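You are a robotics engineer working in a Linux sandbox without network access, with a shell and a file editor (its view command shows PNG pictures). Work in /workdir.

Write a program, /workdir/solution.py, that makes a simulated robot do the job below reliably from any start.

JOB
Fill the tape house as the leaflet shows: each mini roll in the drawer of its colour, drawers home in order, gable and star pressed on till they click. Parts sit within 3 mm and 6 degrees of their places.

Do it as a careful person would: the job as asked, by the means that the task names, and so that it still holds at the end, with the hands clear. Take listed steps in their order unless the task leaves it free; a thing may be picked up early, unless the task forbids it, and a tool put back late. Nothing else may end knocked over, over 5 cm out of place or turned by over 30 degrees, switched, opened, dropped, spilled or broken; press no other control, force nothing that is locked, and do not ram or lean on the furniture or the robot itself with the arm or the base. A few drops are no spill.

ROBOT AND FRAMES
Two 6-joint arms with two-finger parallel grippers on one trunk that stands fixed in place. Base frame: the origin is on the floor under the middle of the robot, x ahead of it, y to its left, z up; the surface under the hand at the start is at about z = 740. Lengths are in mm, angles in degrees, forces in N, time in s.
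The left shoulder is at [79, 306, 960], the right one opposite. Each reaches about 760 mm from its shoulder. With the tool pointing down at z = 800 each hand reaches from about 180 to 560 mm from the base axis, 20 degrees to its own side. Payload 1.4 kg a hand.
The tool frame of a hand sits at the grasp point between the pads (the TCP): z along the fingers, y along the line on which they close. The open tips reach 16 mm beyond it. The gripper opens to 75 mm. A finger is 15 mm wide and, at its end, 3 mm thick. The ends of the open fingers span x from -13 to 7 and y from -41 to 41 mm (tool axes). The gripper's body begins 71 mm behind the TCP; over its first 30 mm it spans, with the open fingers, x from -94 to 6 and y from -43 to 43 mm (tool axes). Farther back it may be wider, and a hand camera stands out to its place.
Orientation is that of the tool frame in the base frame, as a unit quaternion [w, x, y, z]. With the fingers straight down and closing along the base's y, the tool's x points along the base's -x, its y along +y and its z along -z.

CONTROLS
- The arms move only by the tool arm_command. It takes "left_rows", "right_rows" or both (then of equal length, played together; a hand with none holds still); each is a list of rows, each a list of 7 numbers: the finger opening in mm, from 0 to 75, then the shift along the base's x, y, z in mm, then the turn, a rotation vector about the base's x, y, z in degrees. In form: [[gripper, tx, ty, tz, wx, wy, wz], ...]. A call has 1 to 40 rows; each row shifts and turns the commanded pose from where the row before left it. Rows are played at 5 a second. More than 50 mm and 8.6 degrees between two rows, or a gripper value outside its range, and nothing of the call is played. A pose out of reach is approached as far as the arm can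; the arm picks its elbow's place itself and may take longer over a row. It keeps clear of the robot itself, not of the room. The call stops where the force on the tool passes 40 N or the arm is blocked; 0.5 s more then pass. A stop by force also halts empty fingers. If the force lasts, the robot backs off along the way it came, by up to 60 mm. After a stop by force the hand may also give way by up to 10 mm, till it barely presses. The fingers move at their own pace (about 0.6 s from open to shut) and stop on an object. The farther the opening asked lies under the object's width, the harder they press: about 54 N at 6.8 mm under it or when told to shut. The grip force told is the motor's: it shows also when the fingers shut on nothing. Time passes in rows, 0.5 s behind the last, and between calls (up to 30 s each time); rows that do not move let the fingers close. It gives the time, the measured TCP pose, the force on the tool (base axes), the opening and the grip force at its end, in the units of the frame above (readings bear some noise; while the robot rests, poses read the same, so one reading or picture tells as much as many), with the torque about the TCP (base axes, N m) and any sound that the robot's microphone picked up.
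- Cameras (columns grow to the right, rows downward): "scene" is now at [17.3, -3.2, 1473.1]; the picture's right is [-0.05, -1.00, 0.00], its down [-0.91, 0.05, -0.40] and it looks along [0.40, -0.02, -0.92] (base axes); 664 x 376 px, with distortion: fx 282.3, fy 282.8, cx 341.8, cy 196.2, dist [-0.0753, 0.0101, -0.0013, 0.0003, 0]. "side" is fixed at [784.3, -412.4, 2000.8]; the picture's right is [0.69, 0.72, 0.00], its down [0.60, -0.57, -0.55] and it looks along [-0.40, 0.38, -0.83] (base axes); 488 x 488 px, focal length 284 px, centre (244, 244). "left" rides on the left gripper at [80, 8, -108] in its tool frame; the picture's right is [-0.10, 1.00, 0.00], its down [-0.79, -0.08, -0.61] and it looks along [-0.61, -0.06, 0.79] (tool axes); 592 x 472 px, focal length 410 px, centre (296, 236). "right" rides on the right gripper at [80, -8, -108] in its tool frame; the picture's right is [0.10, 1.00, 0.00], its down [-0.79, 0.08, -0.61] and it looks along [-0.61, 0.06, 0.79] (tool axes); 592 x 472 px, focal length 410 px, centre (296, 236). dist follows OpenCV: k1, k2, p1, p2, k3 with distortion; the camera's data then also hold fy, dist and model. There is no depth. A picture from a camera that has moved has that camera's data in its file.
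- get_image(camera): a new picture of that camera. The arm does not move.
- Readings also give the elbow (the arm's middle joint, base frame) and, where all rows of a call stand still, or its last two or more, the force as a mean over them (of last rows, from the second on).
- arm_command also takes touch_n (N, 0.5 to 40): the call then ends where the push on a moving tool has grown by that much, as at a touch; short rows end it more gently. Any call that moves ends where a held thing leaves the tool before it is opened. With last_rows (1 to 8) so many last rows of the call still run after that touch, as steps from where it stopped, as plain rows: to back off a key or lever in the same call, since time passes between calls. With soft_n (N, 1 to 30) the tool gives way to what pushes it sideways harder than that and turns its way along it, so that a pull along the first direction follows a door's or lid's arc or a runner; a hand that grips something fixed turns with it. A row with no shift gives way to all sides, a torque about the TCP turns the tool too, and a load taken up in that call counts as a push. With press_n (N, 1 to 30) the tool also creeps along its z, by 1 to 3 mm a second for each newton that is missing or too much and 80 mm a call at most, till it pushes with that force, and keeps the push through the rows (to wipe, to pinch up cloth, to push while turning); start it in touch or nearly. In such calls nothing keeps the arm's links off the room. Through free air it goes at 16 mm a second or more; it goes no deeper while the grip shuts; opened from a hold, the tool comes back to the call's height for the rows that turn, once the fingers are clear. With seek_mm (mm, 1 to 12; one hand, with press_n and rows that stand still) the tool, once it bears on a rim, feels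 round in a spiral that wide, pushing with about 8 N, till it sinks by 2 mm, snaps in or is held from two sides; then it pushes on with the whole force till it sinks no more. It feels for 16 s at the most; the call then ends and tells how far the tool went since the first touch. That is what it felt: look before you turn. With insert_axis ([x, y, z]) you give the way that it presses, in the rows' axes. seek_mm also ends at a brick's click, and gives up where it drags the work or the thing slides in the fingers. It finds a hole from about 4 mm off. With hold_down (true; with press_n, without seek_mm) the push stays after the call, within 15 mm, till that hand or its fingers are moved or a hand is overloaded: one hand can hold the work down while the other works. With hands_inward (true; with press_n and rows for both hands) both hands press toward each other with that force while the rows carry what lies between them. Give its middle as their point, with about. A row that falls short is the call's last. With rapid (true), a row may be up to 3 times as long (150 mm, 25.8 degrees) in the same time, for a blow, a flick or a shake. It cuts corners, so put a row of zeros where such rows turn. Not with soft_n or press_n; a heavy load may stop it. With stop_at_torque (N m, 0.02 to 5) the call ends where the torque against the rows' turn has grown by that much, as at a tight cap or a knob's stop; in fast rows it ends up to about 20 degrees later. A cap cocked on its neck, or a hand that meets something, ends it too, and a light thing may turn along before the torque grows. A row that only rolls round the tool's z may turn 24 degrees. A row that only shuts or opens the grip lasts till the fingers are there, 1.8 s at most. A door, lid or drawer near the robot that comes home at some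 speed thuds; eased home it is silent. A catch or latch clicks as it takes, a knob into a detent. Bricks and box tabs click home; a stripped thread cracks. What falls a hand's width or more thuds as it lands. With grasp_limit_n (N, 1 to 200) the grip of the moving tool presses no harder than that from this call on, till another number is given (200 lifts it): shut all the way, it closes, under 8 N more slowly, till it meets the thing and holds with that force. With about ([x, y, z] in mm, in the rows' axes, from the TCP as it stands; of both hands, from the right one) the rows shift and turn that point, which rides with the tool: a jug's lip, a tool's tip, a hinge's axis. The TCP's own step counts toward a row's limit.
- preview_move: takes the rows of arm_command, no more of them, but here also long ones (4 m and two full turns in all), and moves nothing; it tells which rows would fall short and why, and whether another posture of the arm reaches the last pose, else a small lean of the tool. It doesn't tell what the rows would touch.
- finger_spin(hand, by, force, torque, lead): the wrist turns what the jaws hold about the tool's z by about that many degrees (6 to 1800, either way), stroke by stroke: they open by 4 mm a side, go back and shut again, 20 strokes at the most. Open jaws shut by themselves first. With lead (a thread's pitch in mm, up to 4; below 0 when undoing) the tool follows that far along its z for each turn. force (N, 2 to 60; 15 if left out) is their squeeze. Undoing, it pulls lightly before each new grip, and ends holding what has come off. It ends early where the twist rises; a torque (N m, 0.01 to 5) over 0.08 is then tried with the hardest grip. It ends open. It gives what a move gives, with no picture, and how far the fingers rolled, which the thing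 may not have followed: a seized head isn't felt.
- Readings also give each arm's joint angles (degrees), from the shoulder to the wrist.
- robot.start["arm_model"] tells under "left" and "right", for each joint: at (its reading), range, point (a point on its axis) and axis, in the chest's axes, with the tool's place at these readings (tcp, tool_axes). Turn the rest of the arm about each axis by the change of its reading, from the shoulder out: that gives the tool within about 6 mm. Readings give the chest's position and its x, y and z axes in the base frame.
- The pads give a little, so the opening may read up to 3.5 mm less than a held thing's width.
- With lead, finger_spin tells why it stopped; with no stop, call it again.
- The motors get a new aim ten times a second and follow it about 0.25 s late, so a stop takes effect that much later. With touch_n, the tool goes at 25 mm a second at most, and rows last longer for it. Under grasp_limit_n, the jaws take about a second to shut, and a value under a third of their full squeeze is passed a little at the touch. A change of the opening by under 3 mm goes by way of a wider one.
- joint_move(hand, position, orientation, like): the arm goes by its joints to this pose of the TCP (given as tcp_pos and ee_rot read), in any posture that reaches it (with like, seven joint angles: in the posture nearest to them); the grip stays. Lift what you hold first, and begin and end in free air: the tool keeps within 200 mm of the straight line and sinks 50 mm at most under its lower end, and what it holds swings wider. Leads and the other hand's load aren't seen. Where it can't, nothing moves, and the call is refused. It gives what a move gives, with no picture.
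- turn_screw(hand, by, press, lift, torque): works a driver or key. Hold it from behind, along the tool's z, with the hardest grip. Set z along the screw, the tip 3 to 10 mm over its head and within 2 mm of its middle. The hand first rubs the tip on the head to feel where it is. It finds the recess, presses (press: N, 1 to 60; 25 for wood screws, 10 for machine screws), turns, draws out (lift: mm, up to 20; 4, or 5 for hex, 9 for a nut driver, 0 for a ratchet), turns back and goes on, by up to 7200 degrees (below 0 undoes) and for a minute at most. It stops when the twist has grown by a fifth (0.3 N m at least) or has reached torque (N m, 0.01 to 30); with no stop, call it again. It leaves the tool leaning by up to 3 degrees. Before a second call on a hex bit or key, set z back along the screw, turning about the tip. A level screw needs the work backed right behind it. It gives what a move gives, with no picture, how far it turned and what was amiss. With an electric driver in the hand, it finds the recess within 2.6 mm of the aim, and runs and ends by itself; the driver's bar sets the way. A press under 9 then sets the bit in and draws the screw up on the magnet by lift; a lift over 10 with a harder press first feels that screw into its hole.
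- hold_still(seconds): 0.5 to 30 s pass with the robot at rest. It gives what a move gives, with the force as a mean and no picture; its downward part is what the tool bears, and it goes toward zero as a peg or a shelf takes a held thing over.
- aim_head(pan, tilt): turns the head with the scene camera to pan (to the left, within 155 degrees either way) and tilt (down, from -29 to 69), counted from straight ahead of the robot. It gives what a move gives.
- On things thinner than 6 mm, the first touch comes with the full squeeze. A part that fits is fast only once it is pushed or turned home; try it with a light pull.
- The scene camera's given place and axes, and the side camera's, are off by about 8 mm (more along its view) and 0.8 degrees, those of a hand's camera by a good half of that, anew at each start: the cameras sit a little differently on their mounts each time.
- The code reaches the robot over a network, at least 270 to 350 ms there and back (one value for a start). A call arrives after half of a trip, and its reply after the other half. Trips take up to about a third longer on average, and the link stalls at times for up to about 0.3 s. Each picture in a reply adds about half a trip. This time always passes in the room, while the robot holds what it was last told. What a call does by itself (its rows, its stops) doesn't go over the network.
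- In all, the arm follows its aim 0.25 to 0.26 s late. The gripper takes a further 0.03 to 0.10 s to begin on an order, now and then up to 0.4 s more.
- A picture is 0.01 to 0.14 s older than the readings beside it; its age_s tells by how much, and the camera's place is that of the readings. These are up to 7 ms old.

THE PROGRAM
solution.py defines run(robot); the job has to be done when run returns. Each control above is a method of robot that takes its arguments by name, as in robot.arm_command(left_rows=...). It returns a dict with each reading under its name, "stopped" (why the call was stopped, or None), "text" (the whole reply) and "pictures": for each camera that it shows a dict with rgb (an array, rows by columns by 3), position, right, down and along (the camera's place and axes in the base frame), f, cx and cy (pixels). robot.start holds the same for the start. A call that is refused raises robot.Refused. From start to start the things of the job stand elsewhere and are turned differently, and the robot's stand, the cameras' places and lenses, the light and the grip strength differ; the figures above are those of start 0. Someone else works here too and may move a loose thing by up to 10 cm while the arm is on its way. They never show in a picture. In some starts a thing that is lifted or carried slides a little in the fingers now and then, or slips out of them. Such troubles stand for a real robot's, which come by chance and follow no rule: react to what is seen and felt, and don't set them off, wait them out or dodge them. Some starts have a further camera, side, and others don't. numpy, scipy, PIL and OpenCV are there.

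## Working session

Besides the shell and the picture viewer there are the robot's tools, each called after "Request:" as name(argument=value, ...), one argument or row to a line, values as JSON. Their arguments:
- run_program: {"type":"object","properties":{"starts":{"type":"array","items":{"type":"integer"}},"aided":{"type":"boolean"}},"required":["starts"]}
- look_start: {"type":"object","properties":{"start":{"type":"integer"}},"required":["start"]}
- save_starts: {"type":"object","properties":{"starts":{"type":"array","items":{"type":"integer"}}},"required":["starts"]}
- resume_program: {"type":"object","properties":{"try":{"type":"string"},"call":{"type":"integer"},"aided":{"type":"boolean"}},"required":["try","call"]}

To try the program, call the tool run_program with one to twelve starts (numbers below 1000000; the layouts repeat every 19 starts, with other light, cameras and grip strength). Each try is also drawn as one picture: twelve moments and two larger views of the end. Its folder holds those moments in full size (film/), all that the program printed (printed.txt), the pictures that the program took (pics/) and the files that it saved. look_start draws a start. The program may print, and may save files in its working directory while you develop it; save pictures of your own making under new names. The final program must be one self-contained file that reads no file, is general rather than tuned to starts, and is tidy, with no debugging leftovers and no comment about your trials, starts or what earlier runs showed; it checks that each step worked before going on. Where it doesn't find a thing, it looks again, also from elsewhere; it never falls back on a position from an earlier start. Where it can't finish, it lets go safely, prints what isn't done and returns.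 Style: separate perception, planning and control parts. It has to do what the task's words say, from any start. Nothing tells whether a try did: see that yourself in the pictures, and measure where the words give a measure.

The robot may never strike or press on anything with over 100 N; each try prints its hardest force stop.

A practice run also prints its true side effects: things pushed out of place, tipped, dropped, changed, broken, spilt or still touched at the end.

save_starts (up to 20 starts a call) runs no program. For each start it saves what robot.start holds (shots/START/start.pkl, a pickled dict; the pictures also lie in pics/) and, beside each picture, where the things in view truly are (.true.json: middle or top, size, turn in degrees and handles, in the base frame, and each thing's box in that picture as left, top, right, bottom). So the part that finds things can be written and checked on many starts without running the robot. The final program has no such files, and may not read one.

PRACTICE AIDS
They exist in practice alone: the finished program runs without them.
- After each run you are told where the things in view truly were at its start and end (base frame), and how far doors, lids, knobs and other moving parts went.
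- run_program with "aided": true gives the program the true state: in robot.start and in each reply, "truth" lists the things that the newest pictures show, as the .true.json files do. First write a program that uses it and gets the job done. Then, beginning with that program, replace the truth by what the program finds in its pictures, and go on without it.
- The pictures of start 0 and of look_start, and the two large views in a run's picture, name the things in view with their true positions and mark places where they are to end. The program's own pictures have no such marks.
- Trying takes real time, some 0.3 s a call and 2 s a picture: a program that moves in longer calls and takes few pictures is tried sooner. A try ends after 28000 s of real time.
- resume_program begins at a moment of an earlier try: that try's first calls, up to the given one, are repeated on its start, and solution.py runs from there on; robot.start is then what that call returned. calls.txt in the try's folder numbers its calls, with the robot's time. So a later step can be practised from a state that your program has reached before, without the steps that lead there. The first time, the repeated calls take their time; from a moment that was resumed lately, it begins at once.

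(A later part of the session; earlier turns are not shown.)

View /workdir/v/a.png

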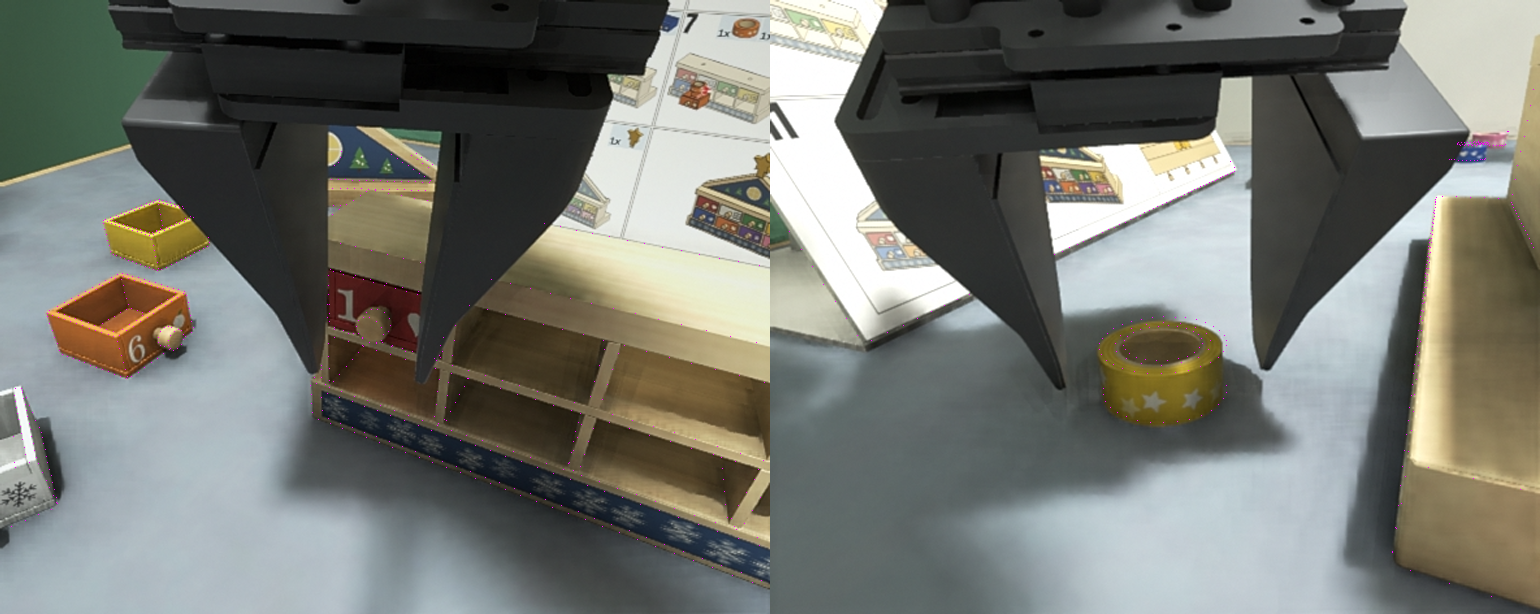

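```bash
cd /workdir/dev; wc -l src/*
```

```text
    14 src/00_head.py
   226 src/10_geometry.py
   110 src/20_shapes.py
   184 src/30_kinematics.py
   313 src/40_vision.py
   122 src/45_estimate.py
   290 src/50_world.py
   175 src/60_routes.py
   282 src/64_moves.py
   123 src/66_steps.py
   156 src/70_control.py
   224 src/75_skills.py
    80 src/80_survey.py
   141 src/85_job.py
  2440 total
```

```bash
cd /workdir/dev; cat src/00_head.py src/10_geometry.py src/20_shapes.py
```

```text
"""Fill the tape house: rolls into drawers, drawers home in order, then the gable and the star."""

import contextlib
import functools
import itertools
import math
from typing import NamedTuple

import cv2
import numpy as np
from scipy.spatial import ConvexHull
from scipy.spatial.transform import Rotation

cv2.setNumThreads(1)
# =============================================================================
# Geometry. Poses are 4 x 4 matrices (or stacks of them), in mm and degrees.
# =============================================================================

def pose(position=(0, 0, 0), rotation=None):
    matrix = np.eye(4)
    matrix[:3, 3] = position
    if rotation is not None:
        matrix[:3, :3] = rotation
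    return matrix


def identities(shape):
    matrix = np.zeros((*shape, 4, 4))
    matrix[...] = np.eye(4)
    return matrix


def shift(x=0.0, y=0.0, z=0.0):
    matrix = identities(np.broadcast(x, y, z).shape)
    matrix[..., 0, 3], matrix[..., 1, 3], matrix[..., 2, 3] = x, y, z
    return matrix


def turn(axis, angle):
    """A turn about the axis "x", "y" or "z"."""
    i, j = {"x": (1, 2), "y": (2, 0), "z": (0, 1)}[axis]
    angle = np.radians(angle)
    matrix = identities(angle.shape)
    matrix[..., i, i] = matrix[..., j, j] = np.cos(angle)
    matrix[..., j, i] = np.sin(angle)
    matrix[..., i, j] = -matrix[..., j, i]
    return matrix


def upright(x, y, z, yaw):
    return shift(x, y, z) @ turn("z", yaw)


def yaw_of(matrix):
    return np.degrees(np.arctan2(matrix[..., 1, 0] - matrix[..., 0, 1], matrix[..., 0, 0] + matrix[..., 1, 1]))


def lean_of(matrix):
    return np.degrees(np.arccos(matrix[..., 2, 2].clip(-1, 1)))


def levelled(matrix):
    return upright(*matrix[:3, 3], yaw_of(matrix))


def wrap(angle, period=360.0):
    return (angle + period / 2) % period - period / 2


def inverse(matrix):
    result = identities(matrix.shape[:-2])
    result[..., :3, :3] = matrix[..., :3, :3].swapaxes(-1, -2)
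    result[..., :3, 3:] = -result[..., :3, :3] @ matrix[..., :3, 3:]
    return result


def carry(matrix, points):
    """Points moved by a pose, or by each pose of a stack."""
    moved = np.asarray(points, float) @ matrix[..., :3, :3].swapaxes(-1, -2)
    return moved + (matrix[:3, 3] if matrix.ndim == 2 else matrix[..., None, :3, 3])


def from_step(step):
    """The pose of a shift (three numbers) and a rotation vector (three more)."""
    return pose(step[:3], cv2.Rodrigues(np.radians(np.asarray(step[3:], float)))[0])


def turn_vector(rotation):
    return Rotation.from_matrix(rotation).as_rotvec(degrees=True)


def to_step(matrix):
    return np.r_[matrix[:3, 3], turn_vector(matrix[:3, :3])]


def step_map(matrix):
    """Restates small steps made in the frame of a pose as steps in the frame around it."""
    rotation = matrix[:3, :3]
    result = np.zeros((6, 6))
    result[:3, :3] = result[3:, 3:] = rotation
    result[:3, 3:] = np.radians(np.cross(matrix[:3, 3], rotation.T).T)
    return result


def between(start, end, count):
    """Poses on the straight way from start to end, both included."""
    shares = np.linspace(0, 1, count + 1)[:, None]
    poses = identities([count + 1])
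    swing = turn_vector(end[:3, :3] @ start[:3, :3].T)
    poses[:, :3, :3] = Rotation.from_rotvec(shares * swing, degrees=True).as_matrix() @ start[:3, :3]
    poses[:, :3, 3] = start[:3, 3] + shares * (end[:3, 3] - start[:3, 3])
    return poses


def gap(a, b):
    """Level distance between the origins of poses."""
    return np.linalg.norm(a[..., :2, 3] - b[..., :2, 3], axis=-1)


def grid(*axes):
    """One flat array for each axis; together they run through all combinations."""
    return [values.ravel() for values in np.meshgrid(*axes, indexing="ij")]


def box(x, y, z):
    return np.array(grid(x, y, z), float).T


def prism(outline, axis, ends):
    """The corners of a convex outline drawn out along an axis (0, 1 or 2)."""
    return np.vstack([np.insert(np.array(outline, float), axis, end, axis=1) for end in ends])


def circle(radius, count, centre=(0, 0)):
    angles = np.arange(count) * 2 * np.pi / count
    return np.c_[np.cos(angles), np.sin(angles)] * radius + centre


def stroke(start, end, spacing):
    """Evenly spaced points on a straight line, with its direction."""
    start, span = np.array(start, float), np.subtract(end, start)
    length = np.linalg.norm(span)
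    count = max(1, round(length / spacing))
    return start + np.outer((np.arange(count) + 0.5) / count, span), np.tile(span / length, (count, 1))


def outline_strokes(outline, axis, level, spacing):
    corners = prism(outline, axis, [level])
    return [stroke(a, b, spacing) for a, b in zip(corners, np.roll(corners, 1, axis=0))]


def ring_stroke(radius, centre, axis, level, count):
    return (prism(circle(radius, count, centre), axis, [level]),
            prism(circle(1, count)[:, ::-1] * (-1, 1), axis, [0]))


def oblong(first, second):
    """The outline of a rectangle, given its extent along two axes."""
    return [(first[0], second[0]), (first[1], second[0]), (first[1], second[1]), (first[0], second[1])]


class Solids:
    """A union of convex solids, each given by its corners."""

    def __init__(self, corners):
        self.corners = corners
        self.hulls = [ConvexHull(c) for c in corners]
        self.faces = [h.equations[np.unique(h.equations.round(3) + 0.0, axis=0, return_index=True)[1]]
                      for h in self.hulls]
        most = max(len(f) for f in self.faces)
        self.planes = np.array([np.vstack([f] + [f[:1]] * (most - len(f))) for f in self.faces])
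        every = np.vstack(corners)
        self.bounds = np.array([every.min(axis=0), every.max(axis=0)])
        self.centre = self.bounds.mean(axis=0)
        self.radius = np.linalg.norm(every - self.centre, axis=1).max()

    def heights(self, points):
        flat = self.planes.reshape(-1, 4)
        return (flat[:, :3] @ points.T + flat[:, 3:]).reshape(*self.planes.shape[:2], len(points))

    def distance(self, points):
        """A lower bound of each point's distance; below zero inside."""
        return self.heights(points).max(axis=1).min(axis=0)

    def hides(self, points, eye, skin=0.15):
        """Whether the line of sight from each point to the eye passes through a solid."""
        start = self.heights(points) + skin
        slope = self.heights(eye[None]) + skin - start
        slope[np.abs(slope) < 1e-9] = 1e-9
        crossing = -start / slope
        enter = np.where(slope < 0, crossing, 0.0).max(axis=1).clip(0.0)
        leave = np.where(slope > 0, crossing, 1.0).min(axis=1).clip(None, 1.0)
        return (enter < leave).any(axis=0)

    def creases(self, spacing):
        """Points on the true edges of the union, with the edges' directions."""
        points, directions = [], []
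        around = circle(0.25, 24) @ turn("z", 4.0)[:2, :2]
        for corners, faces in zip(self.corners, self.faces):
            on = np.abs(corners @ faces[:, :3].T + faces[:, 3]) < 0.01
            for i, j in itertools.combinations(range(len(corners)), 2):
                shared = faces[on[i] & on[j], :3]
                if len(shared) != 2 or shared[0] @ shared[1] > 0.9:
                    continue
                spots, along = stroke(corners[i], corners[j], spacing)
                ring = around @ np.array([shared[0], np.cross(along[0], shared[0])])
                filled = self.distance((spots[:, None] + ring).reshape(-1, 3)) < 0
                filled = filled.reshape(len(spots), -1).mean(axis=1)
                keep = (np.abs(filled - 0.5) > 0.06) & (filled < 0.94)
                points.append(spots[keep])
                directions.append(along[keep])
        points, directions = np.vstack(points), np.vstack(directions)
        single = np.unique(points.round(1), axis=0, return_index=True)[1]
        return points[single], directions[single]

    def surface(self, spacing):
        """All corners, and points spread over the faces about that far apart."""
        points = []
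        for corners, hull in zip(self.corners, self.hulls):
            for a, b, c in corners[hull.simplices]:
                steps = int(2 * np.linalg.norm([a - b, b - c, c - a], axis=1).max() / spacing) + 2
                u, v = grid(np.linspace(0, 1, steps), np.linspace(0, 1, steps))
                inside = u + v < 1.001
                points.append(a + np.outer(u[inside], b - a) + np.outer(v[inside], c - a))
        points = np.vstack(points)
        points = points[self.distance(points) > -0.1]
        single = np.unique((points / spacing).round(), axis=0, return_index=True)[1]
        return np.vstack([points[single], *self.corners])


class Shape:
    """A rigid thing: solids that hide, lines that show, its bulk, and spots that bear its colour."""

    def __init__(self, solids, spacing=None, rounded=(), lines=(), bulk=None, paint=None):
        self.solids = Solids([*solids, *rounded])
        lines = [*lines, *([Solids(solids).creases(spacing)] if spacing else [])]
        self.points, self.directions = (np.vstack(part) for part in zip(*lines))
        self.bulk = Solids(bulk) if bulk else self.solids
        self.skin = self.bulk.surface(max(7.0, self.bulk.radius / 9))
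        self.paint = paint
# =============================================================================
# The kit and the hand. A part's x runs from its front to its back; z = 0 is its foot.
# =============================================================================

TABLE = 740.0
TABLE_AREA = np.array([(180.0, -800.0), (900.0, 800.0)])
RIM_WIDTH = 12.0
MAX_OPENING = 75.0

# The leaflet's order: the upper row from left to right, then the lower row.
COLOURS = ("red", "white", "green", "yellow", "blue", "orange", "purple", "pink")
# Their full tints, as log(red / green) and log(green / blue).
TINTS = np.array([(0.95, 0.10), (0.06, 0.08), (-0.44, 0.58), (0.24, 1.03),
                  (-0.27, -0.49), (0.6, 0.74), (0.34, -0.54), (0.55, -0.12)])
CUBBY_PITCH = 53.65
CUBBIES = {colour: shift(24.3, CUBBY_PITCH * (1.5 - k % 4), 53.65 if k < 4 else 22.1)
           for k, colour in enumerate(COLOURS)}
ROLL_SEAT = shift(z=4.5)
GABLE_SEAT = shift(28.0, 0.0, 93.3)
STAR_SEAT = shift(z=70.0)
GABLE_IN_HOLDER = shift(z=16.0)
STAR_IN_BLOCK = shift(z=18.0)


def roll_shape():
    rings = ((17.5, 15.0, 32), (17.5, 0.7, 32), (13.2, 15.0, 16), (10.85, 15.0, 24))
    return Shape([], rounded=[prism(circle(17.5, 16), 2, (0, 15))],
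                 lines=[ring_stroke(radius, (0, 0), 2, level, count) for radius, level, count in rings],
                 paint=prism(circle(17.5, 16), 2, (2.5, 7.5, 12.5)))


def drawer_shape():
    outer, inner, height = (-24, 24), (-21, 21), (0, 26)
    walls = [box((-24, -21), outer, height), box((21, 24), outer, height), box(inner, (-24, -21), height),
             box(inner, (21, 24), height), box(inner, inner, (0, 4.5))]
    knob = [prism(circle(5.4, 12, (0, 13)), 0, (-35.8, -29.3)), prism(circle(3.5, 6, (0, 13)), 0, (-29.3, -24))]
    across = (-15, -8, 8, 15)
    return Shape(walls, 4.3, knob, [ring_stroke(5.5, (0, 13), 0, x, 12) for x in (-35.8, -29.3)],
                 bulk=[box(outer, outer, height), box((-36, -24), (-5.5, 5.5), (7.5, 18.5))],
                 paint=np.vstack([box(across, (-24, -21, 21, 24), (17, 22)), box((-24, -21, 21, 24), across, (17, 22)),
                                  box(across, across, [4.5])]))


def house_shape():
    sides = [-109.3, *(CUBBY_PITCH * k + edge for k in (-1.5, -0.5, 0.5, 1.5) for edge in (-24.8, 24.8)), 109.3]
    base, top = box((-1, 84.3), (-114.5, 114.5), (0, 22.1)), box((0, 56), (-114.7, 114.7), (81.3, 93.3))
    walls = [box((0, 48.4), sides[k:k + 2], (22.1, 81.3)) for k in range(0, 10, 2)]
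    back, shelf = box((48.4, 52.4), (-109.3, 109.3), (22.1, 81.3)), box((0, 48.4), sides[1::7], (49.6, 53.65))
    holes = [ring_stroke(4.1, (28, y), 2, 93.3, 12) for y in (-60, 60)]
    band = outline_strokes(oblong((-108.9, 108.9), (2.8, 18.4)), 0, -1.0, 6.3)
    return Shape([base, top, back, shelf, *walls], 6.3, lines=holes + band,
                 bulk=[base, top, box((0, 52.4), (-109.3, 109.3), (22, 82))])


def gable_shape():
    board = prism([(-112.5, 0), (112.5, 0), (112.5, 6), (11, 70), (-11, 70), (-112.5, 6)], 0, (-8, 8))
    marks = [*outline_strokes([(-99, 3.7), (99, 3.7), (0, 66.7)], 0, -8.0, 6.3),
             *outline_strokes(oblong((-2.65, 2.65), (-5.25, 5.25)), 2, 70.0, 2.1),
             ring_stroke(16.0, (0, 29.6), 0, -8.0, 20)]
    return Shape([board], 6.3, lines=marks)


def star_shape():
    angles = np.radians(36 * np.arange(10))
    outline = np.c_[np.sin(angles), np.cos(angles)] * np.tile([[24.0], [11.4]], (5, 1)) + (0, 33)
    rays = [prism([outline[k - 1], outline[k], outline[k + 1], (0, 33)], 0, (-6, 6)) for k in range(0, 10, 2)]
    return Shape([*rays, box((-6, 6), (-6.5, 6.5), (0, 33))], 2.7, paint=box((-6, 6), (-6, 0, 6), (28, 33, 38)))


def leaflet_shape():
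    sheet = [(0, -210, 0), (0, 210, 0), (148.5, 210, 257), (148.5, -210, 257)]
    return Shape([np.array([*sheet, (150, -210, 0), (150, 210, 0)], float)],
                 lines=[stroke(sheet[k - 1], sheet[k], 7.0) for k in (0, 1, 2)])


def finger_shape(side):
    """One finger, with its pad in the plane y = 0."""
    profile = ((16, -4.5, 1.5), (3, -17, 3.85), (-11, -27, 6.35), (-50, -55, 22.5), (-62, -64, 23))
    sections = [box((back, 7), (0, side * thickness), [z]) for z, back, thickness in profile]
    pad = box((-8, 7), (0, side * 3.2), [16])
    outer = [(7, side * thickness, z) for z, _, thickness in profile]
    lines = [stroke(outer[0], outer[2], 1.5), stroke(outer[2], outer[3], 2.0),
             stroke((7, 0.4 * side, 16), (7, 1.1 * side, 16), 0.15)]
    return Shape([np.vstack(sections[:3]), np.vstack(sections[2:])], lines=lines,
                 bulk=[np.vstack([pad, *sections[1:3]]), np.vstack(sections[2:])])


def joined(*parts):
    """Shapes, each with its shift, as one shape."""
    return Shape([carry(place, corners) for shape, place in parts for corners in shape.solids.corners],
                 lines=[(carry(place, shape.points), shape.directions) for shape, place in parts])


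ROLL, DRAWER, HOUSE, GABLE, STAR = roll_shape(), drawer_shape(), house_shape(), gable_shape(), star_shape()
HOLDER = Shape([box((-30, 30), (-125, 125), (0, 16))], 6.3)
BLOCK = Shape([box((-25, 25), (-30, 30), (0, 18))], 3.1)
FULL_HOLDER = joined((HOLDER, np.eye(4)), (GABLE, GABLE_IN_HOLDER))
FULL_BLOCK = joined((BLOCK, np.eye(4)), (STAR, STAR_IN_BLOCK))
STANDS = {FULL_HOLDER: (HOLDER, GABLE, GABLE_IN_HOLDER), FULL_BLOCK: (BLOCK, STAR, STAR_IN_BLOCK)}
LEAFLET = leaflet_shape()
SMALL = (ROLL, DRAWER)
NOUNS = {ROLL: "roll", DRAWER: "drawer", HOUSE: "house", GABLE: "gable", STAR: "star", HOLDER: "gable's rest",
         BLOCK: "star's block", LEAFLET: "leaflet"}
FINGERS = {side: finger_shape(side) for side in (1, -1)}
PALM = Shape([box((-70, 8), (-58, 58), (-100, -58))], 20.0)


def hand_parts(tool, opening):
    """The shapes of a gripper, each with its pose."""
    return [(PALM, tool), *((FINGERS[side], tool @ shift(y=side * opening / 2)) for side in FINGERS)]
```

```bash
cd /workdir/dev; cat src/50_world.py src/45_estimate.py
```

```text
# =============================================================================
# Perception: the things on the table, followed from picture to picture
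# =============================================================================

LEAST_SUPPORT = {ROLL: 0.52, DRAWER: 0.46, HOUSE: 0.48, FULL_HOLDER: 0.5, FULL_BLOCK: 0.4, LEAFLET: 0.75,
                 HOLDER: 0.4, BLOCK: 0.4, GABLE: 0.4, STAR: 0.4}
LOST = 5  # A thing that has been missed so often is looked for.
TABLE_SPOTS = box(np.arange(240, 830, 25), np.arange(-725, 726, 25), [TABLE + 12])


class View:
    """A picture, the arm that took it, and the things that have been recognised in it."""

    def __init__(self, world, arm, picture):
        self.world, self.arm, self.picture = world, arm, picture
        self.found = []

    def hands(self):
        back = inverse(self.arm.camera)
        return [part for arm in self.world.arms for part in hand_parts(back @ arm.pose, arm.opening)]

    def screens(self, but=None):
        back = inverse(self.arm.camera)
        return self.hands() + [(thing.shape, back @ thing.pose) for thing in self.world.things
                               if thing is not but and not thing.missed]

    def guess(self, thing):
        return inverse(self.arm.camera) @ thing.pose

    def rates(self, thing):
        """A thing's step in its own frame, as the camera sees it, for a unit of each unknown."""
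        return step_map(inverse(thing.pose)) @ (thing.rates() - self.arm.rates() - self.arm.mount_rates())

    def doubt(self, thing):
        return self.world.estimate.doubt(self.rates(thing))

    def measurement(self, thing, sighting):
        rates, miss, noise = sighting.measurement(self.guess(thing))
        return rates @ self.rates(thing), miss, noise

    def coverage(self, thing):
        """About how many pixels of a thing's edges lie in the picture."""
        points = carry(self.guess(thing), thing.shape.points[::3])
        inside = self.picture.sees(points, ()) & (points[:, 2] < SIGHT + 100)
        return thing.shape.solids.radius * (inside * self.picture.focal / points[:, 2]).mean()

    def white(self):
        """The tint of the table, which is nearly grey."""
        points = carry(inverse(self.arm.camera), TABLE_SPOTS)
        points = points[self.picture.sees(points, self.screens())]
        colours = self.picture.at(self.picture.rgb, self.picture.pixels(points)) if len(points) else np.zeros((0, 3))
        colours = colours[colours.max(axis=1) < 250]
        return np.median(-np.diff(np.log(colours + 8.0)), axis=0) if len(colours) > 10 else np.zeros(2)


class World:
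    """Keeps the list of things, and brings it up to date with each picture."""

    def __init__(self):
        self.estimate = Estimate()
        self.arms, self.things, self.spare_slots = [], [], []
        self.unseen = np.ones(len(TABLE_SPOTS))
        self.rims = {}

    def create(self, shape):
        slot = self.spare_slots.pop() if self.spare_slots else self.estimate.add(np.zeros(6), np.zeros(6))
        self.things.append(Thing(shape, self.estimate, slot))
        return self.things[-1]

    def remove(self, thing):
        for borne in self.borne_by(thing):
            self.remove(borne)
        self.things.remove(thing)
        self.spare_slots.append(thing.slot)

    def borne_by(self, bearer):
        return [thing for thing in self.things if thing.bearer is bearer]

    def family(self, thing):
        """A thing and all that it bears."""
        return [thing, *(member for borne in self.borne_by(thing) for member in self.family(borne))]

    def shows(self, thing):
        """Whether the last picture showed a thing, or else the part that stands in it."""
        return any(member.sighting for member in (self.family(thing) if thing.shape in (HOLDER, BLOCK) else [thing]))

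    def sought_as(self, thing):
        """The shape by which a thing is found anew."""
        full = [shape for shape, (stand, _, _) in STANDS.items() if stand is thing.shape]
        return full[0] if full and self.borne_by(thing) else thing.shape

    def of(self, shape):
        return [thing for thing in self.things if thing.shape is shape]

    def observe(self, arm, picture, wanted=()):
        """Follows the known things in a picture, and searches it for missed things and for the wanted shapes."""
        view = View(self, arm, picture)
        arm.forget_wander()
        for thing in self.things:
            thing.sighting = None
        sizes = {thing: view.coverage(thing) for thing in self.things}
        for thing in sorted(self.things, key=sizes.get, reverse=True)[:10]:
            if sizes[thing] > 3:
                self.follow(view, thing)
        missed = [self.sought_as(thing) for thing in self.things if thing.missed and not thing.bearer]
        for shape in FINDERS:
            if shape in (*wanted, *missed):
                self.discover(view, shape)
        if wanted and not any(thing.name for thing in self.things):
            self.note_rim(view)
        if wanted:
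            points = carry(inverse(arm.camera), TABLE_SPOTS)
            self.unseen *= 1 - 0.8 * plainness(points) * covered(picture, points, view.screens())
        for thing in list(self.things):
            if thing in self.things and not (thing.name or thing.bearer) and thing.missed >= min(3, thing.seen):
                self.remove(thing)
        return view

    def note_rim(self, view):
        side = view.arm.chain.side
        rim = find_rim(view.picture, view.arm.camera, view.picture.silhouettes(view.hands(), 12), side)
        if rim[0] > max(4.0, 0.7 * self.rims.get(side, [0])[0]):
            self.rims[side] = rim

    def inside_rims(self, points):
        """How far points are from the table's sides, beyond which there may be walls."""
        ways = [side * (offset + slant * points[..., 0] - points[..., 1])
                for side, (_, offset, slant) in self.rims.items()]
        return np.min(ways + [np.full(points.shape[:-1], 1000.0)], axis=0)

    def calibrate(self, arm, picture):
        """Learns how the camera sits on its mount, from where the empty fingers show."""
        shape = joined(*((FINGERS[side], shift(y=side * arm.opening / 2)) for side in FINGERS))
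        rates = -step_map(inverse(arm.pose)) @ arm.mount_rates()
        guess = inverse(arm.mount)
        sighting = Sighting(picture, shape, guess, self.estimate.doubt(rates), ())
        if sighting.support > 0.4:
            own, miss, noise = sighting.measurement(guess)
            self.estimate.absorb(own @ rates, miss, noise)
        return sighting.support > 0.4

    def follow(self, view, thing):
        guess, doubt, screens = view.guess(thing), view.doubt(thing), view.screens(but=thing)
        if np.trace(doubt[:2, :2]) > 14.0 ** 2:
            return
        sighting = Sighting(view.picture, thing.shape, guess, doubt, screens)
        if sighting.share < 0.18 and len(sighting.shown) < 70:
            return
        least = LEAST_SUPPORT[thing.shape]
        plain = (sighting.share > 0.45 or len(sighting.shown) > 150) and sighting.distance < 0.85 * SIGHT
        if (plain or thing.root in self.arms) and sighting.support < least + 0.15:
            second = Sighting(view.picture, thing.shape, guess, doubt + np.diag(thing.apparent(thing.play) ** 2), screens)
            if second.support > max(least, sighting.support + 0.1):
                sighting = second
                thing.loosen(thing.play)
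        lopsided = sighting.balance < 0.4 * least and (thing.shape in SMALL or sighting.support < least + 0.05)
        if sighting.support < (least - 0.12 if plain or thing.root in self.arms else least) or lopsided:
            thing.missed += plain
            return
        if thing.shape is HOUSE and not thing.name:
            twin = Sighting(view.picture, HOUSE, FINDERS[HOUSE].twins(sighting.pose)[1], doubt, screens)
            if twin.support * twin.evidence > 1.1 * sighting.support * sighting.evidence:
                return self.remove(thing)
        if self.estimate.surprise(*view.measurement(thing, sighting)) > 30:
            if not plain and thing.root not in self.arms:
                return
            self.estimate.loosen(view.arm.slot[ArmModel.WANDER], 2 * ArmModel.WANDER_SPREAD)
            thing.loosen(thing.play / 4 + floating(0.3, 0.3) * bool(thing.bearer))
        self.accept(view, thing, sighting)

    def accept(self, view, thing, sighting):
        self.estimate.absorb(*view.measurement(thing, sighting))
        thing.sighting, thing.seen, thing.missed = sighting, thing.seen + 1, 0
        view.found.append(thing)
        if thing.bearer or thing.shape not in SMALL:
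            return
        colour = sighting.colour()
        if colour is not None and sighting.share > 0.4:
            thing.tints.append(-np.diff(colour) - view.white)
        if thing.shape is DRAWER:
            thing.knob_votes += sighting.knob_votes()
            thing.spin(90 * thing.knob_votes.argmax())

    def discover(self, view, shape):
        finder, picture = FINDERS[shape], view.picture
        hidden = picture.silhouettes(view.hands(), 12)
        hidden |= picture.silhouettes([(thing.shape, view.guess(thing)) for thing in view.found], 2)
        back = inverse(view.arm.camera)
        for candidate in back @ np.reshape(finder.candidates(picture, view.arm.camera, hidden), (-1, 4, 4)):
            place = self.on_table(view.arm.camera, candidate, finder)
            if any(overlapping(shape, place, other.shape, other.pose) for other in view.found):
                continue
            thing = self.create(shape)
            sighting = self.first_sighting(view, thing, place, finder)
            if sighting is None:
                self.remove(thing)
                continue
            self.accept(view, thing, sighting)
            if shape in STANDS:
                thing.shape, part, seat = STANDS[shape]
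                view.found.append(self.create(part))
                view.found[-1].put(thing, seat, floating(0.3, 0.3), floating(0.5, 1.0))
            self.identify(view, thing)
            if shape not in SMALL:
                break

    @staticmethod
    def on_table(camera, seen, finder):
        """The pose on the table that shows its outline where a pose in the camera's frame does."""
        place = camera @ seen @ finder.middle
        ray = carry(place, (0, 0, finder.level)) - camera[:3, 3]
        spot = camera[:3, 3] + ray * (TABLE + finder.level - camera[2, 3]) / ray[2]
        return upright(*spot[:2], TABLE, yaw_of(place)) @ inverse(finder.middle)

    def first_sighting(self, view, thing, place, finder):
        """Fits a newly created thing near a candidate's place; None unless it plainly is there."""
        shape, tries = thing.shape, []
        screens = view.hands() + [(other.shape, view.guess(other)) for other in self.things if other is not thing
                                  and not other.missed and (other in view.found or other.shape is not shape)]
        loose = sliding(150.0, 0.0 if shape is ROLL else 0.5 * finder.yaws[1])
        for twin in finder.twins(place)[:2 if shape in (HOUSE, FULL_HOLDER) else 1]:
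            thing.put(None, twin, loose)
            doubt, guess = view.doubt(thing), view.guess(thing)
            middle = finder.middle @ shift(z=finder.level)
            ray = (guess @ middle)[:3, 3] @ guess[:3, :3]
            across = np.linalg.svd(ray[None])[2][1:] @ step_map(inverse(middle))[:3]
            noise = (0.8 * finder.cell) ** 2 * np.eye(2)
            doubt -= doubt @ across.T @ np.linalg.solve(across @ doubt @ across.T + noise, across @ doubt)
            tries.append((Sighting(view.picture, shape, guess, doubt, screens), twin))
        sighting, twin = max(tries, key=lambda one: one[0].support * one[0].evidence)
        least = LEAST_SUPPORT[shape] + 0.7 * max(0.0, 0.55 - sighting.share)
        if sighting.support < least or sighting.balance < 0.7 * least or sighting.share < 0.3:
            return None
        thing.put(None, self.on_table(view.arm.camera, sighting.pose, finder), loose * (1, 1, 1, 1, 1, 3))
        return sighting if self.estimate.surprise(*view.measurement(thing, sighting)) < 25 else None

    def identify(self, view, new):
        """If a discovered thing is one that is already listed, that one takes its place."""
        others = sorted((thing for thing in self.of(new.shape) if thing is not new),
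                        key=lambda thing: gap(thing.pose, new.pose))
        old = next((thing for thing in others if thing.colour == new.colour
                    or gap(thing.pose, new.pose) < 22 and not thing.bearer), None)
        if old is None and (new.colour or new.shape not in SMALL) and not any(thing.name for thing in others):
            return
        if old and old not in view.found and old.root not in self.arms:
            same = self.merge(old, new)
            if same or old.missed or not old.name or not old.bearer and gap(old.pose, new.pose) < 130:
                old.slot, new.slot = new.slot, old.slot
                old.bearer, old.seat, old.play, old.knob_votes = None, new.seat, new.play, new.knob_votes
                old.sighting, old.seen, old.missed = new.sighting, old.seen * same + 1, 0
                old.tints = old.tints * same + new.tints
                view.found.append(old)
        self.remove(new)
        view.found[:] = [thing for thing in view.found if thing in self.things]

    def merge(self, old, new):
        """Takes two things as standing at the same place, if that is believable."""
        rates = (step_map(pose(-new.pose[:3, 3])) @ (new.rates() - old.rates()))[:2]
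        measurement = rates, (old.pose - new.pose)[:2, 3], 1.5 ** 2 * np.eye(2)
        if old.bearer or self.estimate.surprise(*measurement) > 16:
            return False
        self.estimate.absorb(*measurement)
        new.knob_votes += np.roll(old.knob_votes, -round((yaw_of(new.pose) - yaw_of(old.pose)) / 90))
        if new.shape is DRAWER:
            new.spin(90 * new.knob_votes.argmax())
        return True

    def coloured(self, shape):
        """The surest thing of a shape for each colour that has been found."""
        return {thing.colour: thing for thing in sorted(self.of(shape), key=lambda thing: thing.seen)}


def plainness(points):
    """How well small things can be made out at points in a camera's frame, from 0 to 1."""
    return (2.0 - points[..., 2] / (0.5 * SIGHT)).clip(0, 1)


def covered(picture, points, screens):
    """Which spots on the table a picture shows, with some room around them."""
    pixels = picture.pixels(points)
    margin = 30 * picture.focal / points[:, 2:].clip(20)
    inside = ((pixels > margin) & (pixels < picture.size - margin)).all(axis=1)
    return inside & picture.sees(points, screens)


def overlapping(shape, place, other_shape, other_place):
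    """Whether two things could not both stand where they do."""
    points = carry(inverse(other_place) @ place, shape.skin)
    return other_shape.bulk.distance(points).min() < -5.0
# =============================================================================
# Perception: one estimate of the arms' faults and of where all things are
# =============================================================================

class Estimate:
    """A Gaussian belief about all unknown numbers. A slot is the index array of some of them."""

    def __init__(self):
        self.mean, self.spread = np.zeros(0), np.zeros((0, 0))

    def add(self, mean, deviations):
        slot = len(self.mean) + np.arange(len(mean))
        self.mean = np.r_[self.mean, mean]
        self.spread = np.pad(self.spread, (0, len(mean)))
        self.loosen(slot, deviations)
        return slot

    def loosen(self, slot, deviations):
        self.spread[slot, slot] += np.square(deviations)

    def fade(self, slot, kept, deviations):
        self.mean[slot] *= kept
        self.spread[slot] *= kept
        self.spread[:, slot] *= kept
        self.loosen(slot, deviations)

    def columns(self, slot, block):
        rates = np.zeros((len(block), len(self.mean)))
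        rates[:, slot] = block
        return rates

    def doubt(self, rates):
        return rates @ self.spread @ rates.T

    def surprise(self, rates, miss, noise):
        return miss @ np.linalg.solve(self.doubt(rates) + noise, miss)

    def absorb(self, rates, miss, noise):
        shared = rates @ self.spread
        gain = np.linalg.solve(shared @ rates.T + noise, shared).T
        self.mean += gain @ miss
        self.spread -= gain @ shared
        self.spread = (self.spread + self.spread.T) / 2


def sliding(level, yaw):
    """The deviations of a thing that may have slid over the table."""
    return np.array([level, level, 0.0, 0.0, 0.0, yaw])


def floating(way, angle):
    """The deviations of a thing that may have moved in any way."""
    return np.repeat([way, angle], 3).astype(float)


class Thing:
    """Something that stands on the table, or whose bearer is another thing or an arm."""

    def __init__(self, shape, estimate, slot):
        self.shape, self.estimate, self.slot = shape, estimate, slot
        self.name = None
        self.play = sliding(4.0, 4.0)
        self.bearer, self.seat = None, np.eye(4)
        self.tints, self.knob_votes = [], np.zeros(4)
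        self.sighting = None
        self.seen = self.missed = 0

    def __str__(self):
        return f"{self.colour} {NOUNS[self.shape]}" if self.shape in SMALL else NOUNS[self.shape]

    def put(self, bearer, seat, deviations, play=None):
        """Gives it a new bearer. Its play is how it may move there unnoticed."""
        self.bearer, self.seat = bearer, seat
        self.play = sliding(4.0, 4.0) if play is None else play
        self.estimate.fade(self.slot, 0.0, self.apparent(deviations))

    def put_on_table(self, place, deviations):
        self.put(None, upright(*place[:2, 3], TABLE, yaw_of(place)), deviations)

    def loosen(self, deviations):
        self.estimate.loosen(self.slot, self.apparent(deviations))

    def apparent(self, deviations):
        """A roll's turn about its axis does not show."""
        return deviations * (1, 1, 1, 1, 1, self.shape is not ROLL)

    def spin(self, angle):
        """Renames the sides of a thing that looks the same when turned by this angle."""
        spun = turn("z", angle)
        change = step_map(inverse(spun))
        self.seat = self.seat @ spun
        self.estimate.mean[self.slot] = change @ self.estimate.mean[self.slot]
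        self.estimate.spread[self.slot] = change @ self.estimate.spread[self.slot]
        self.estimate.spread[:, self.slot] = self.estimate.spread[:, self.slot] @ change.T
        self.knob_votes = np.roll(self.knob_votes, -round(angle / 90))

    @property
    def place(self):
        """The pose in the bearer's frame."""
        return self.seat @ from_step(self.estimate.mean[self.slot])

    @property
    def pose(self):
        return self.bearer.pose @ self.place if self.bearer else self.place

    @property
    def root(self):
        """What it moves with: itself, a thing on the table or an arm."""
        return self.bearer.root if isinstance(self.bearer, Thing) else self.bearer or self

    @property
    def colour(self):
        """The nearest colour, however pale it shows."""
        if self.name in COLOURS or not self.tints:
            return self.name if self.shape in SMALL else None
        tint = np.median(self.tints, axis=0)
        fullness = (TINTS @ tint / (TINTS ** 2).sum(axis=1)).clip(0.45, 1.05)
        return COLOURS[np.linalg.norm(tint - fullness[:, None] * TINTS, axis=1).argmin()]

    def rates(self):
        own = self.estimate.columns(self.slot, step_map(self.pose))
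        return own + self.bearer.rates() if self.bearer else own
```

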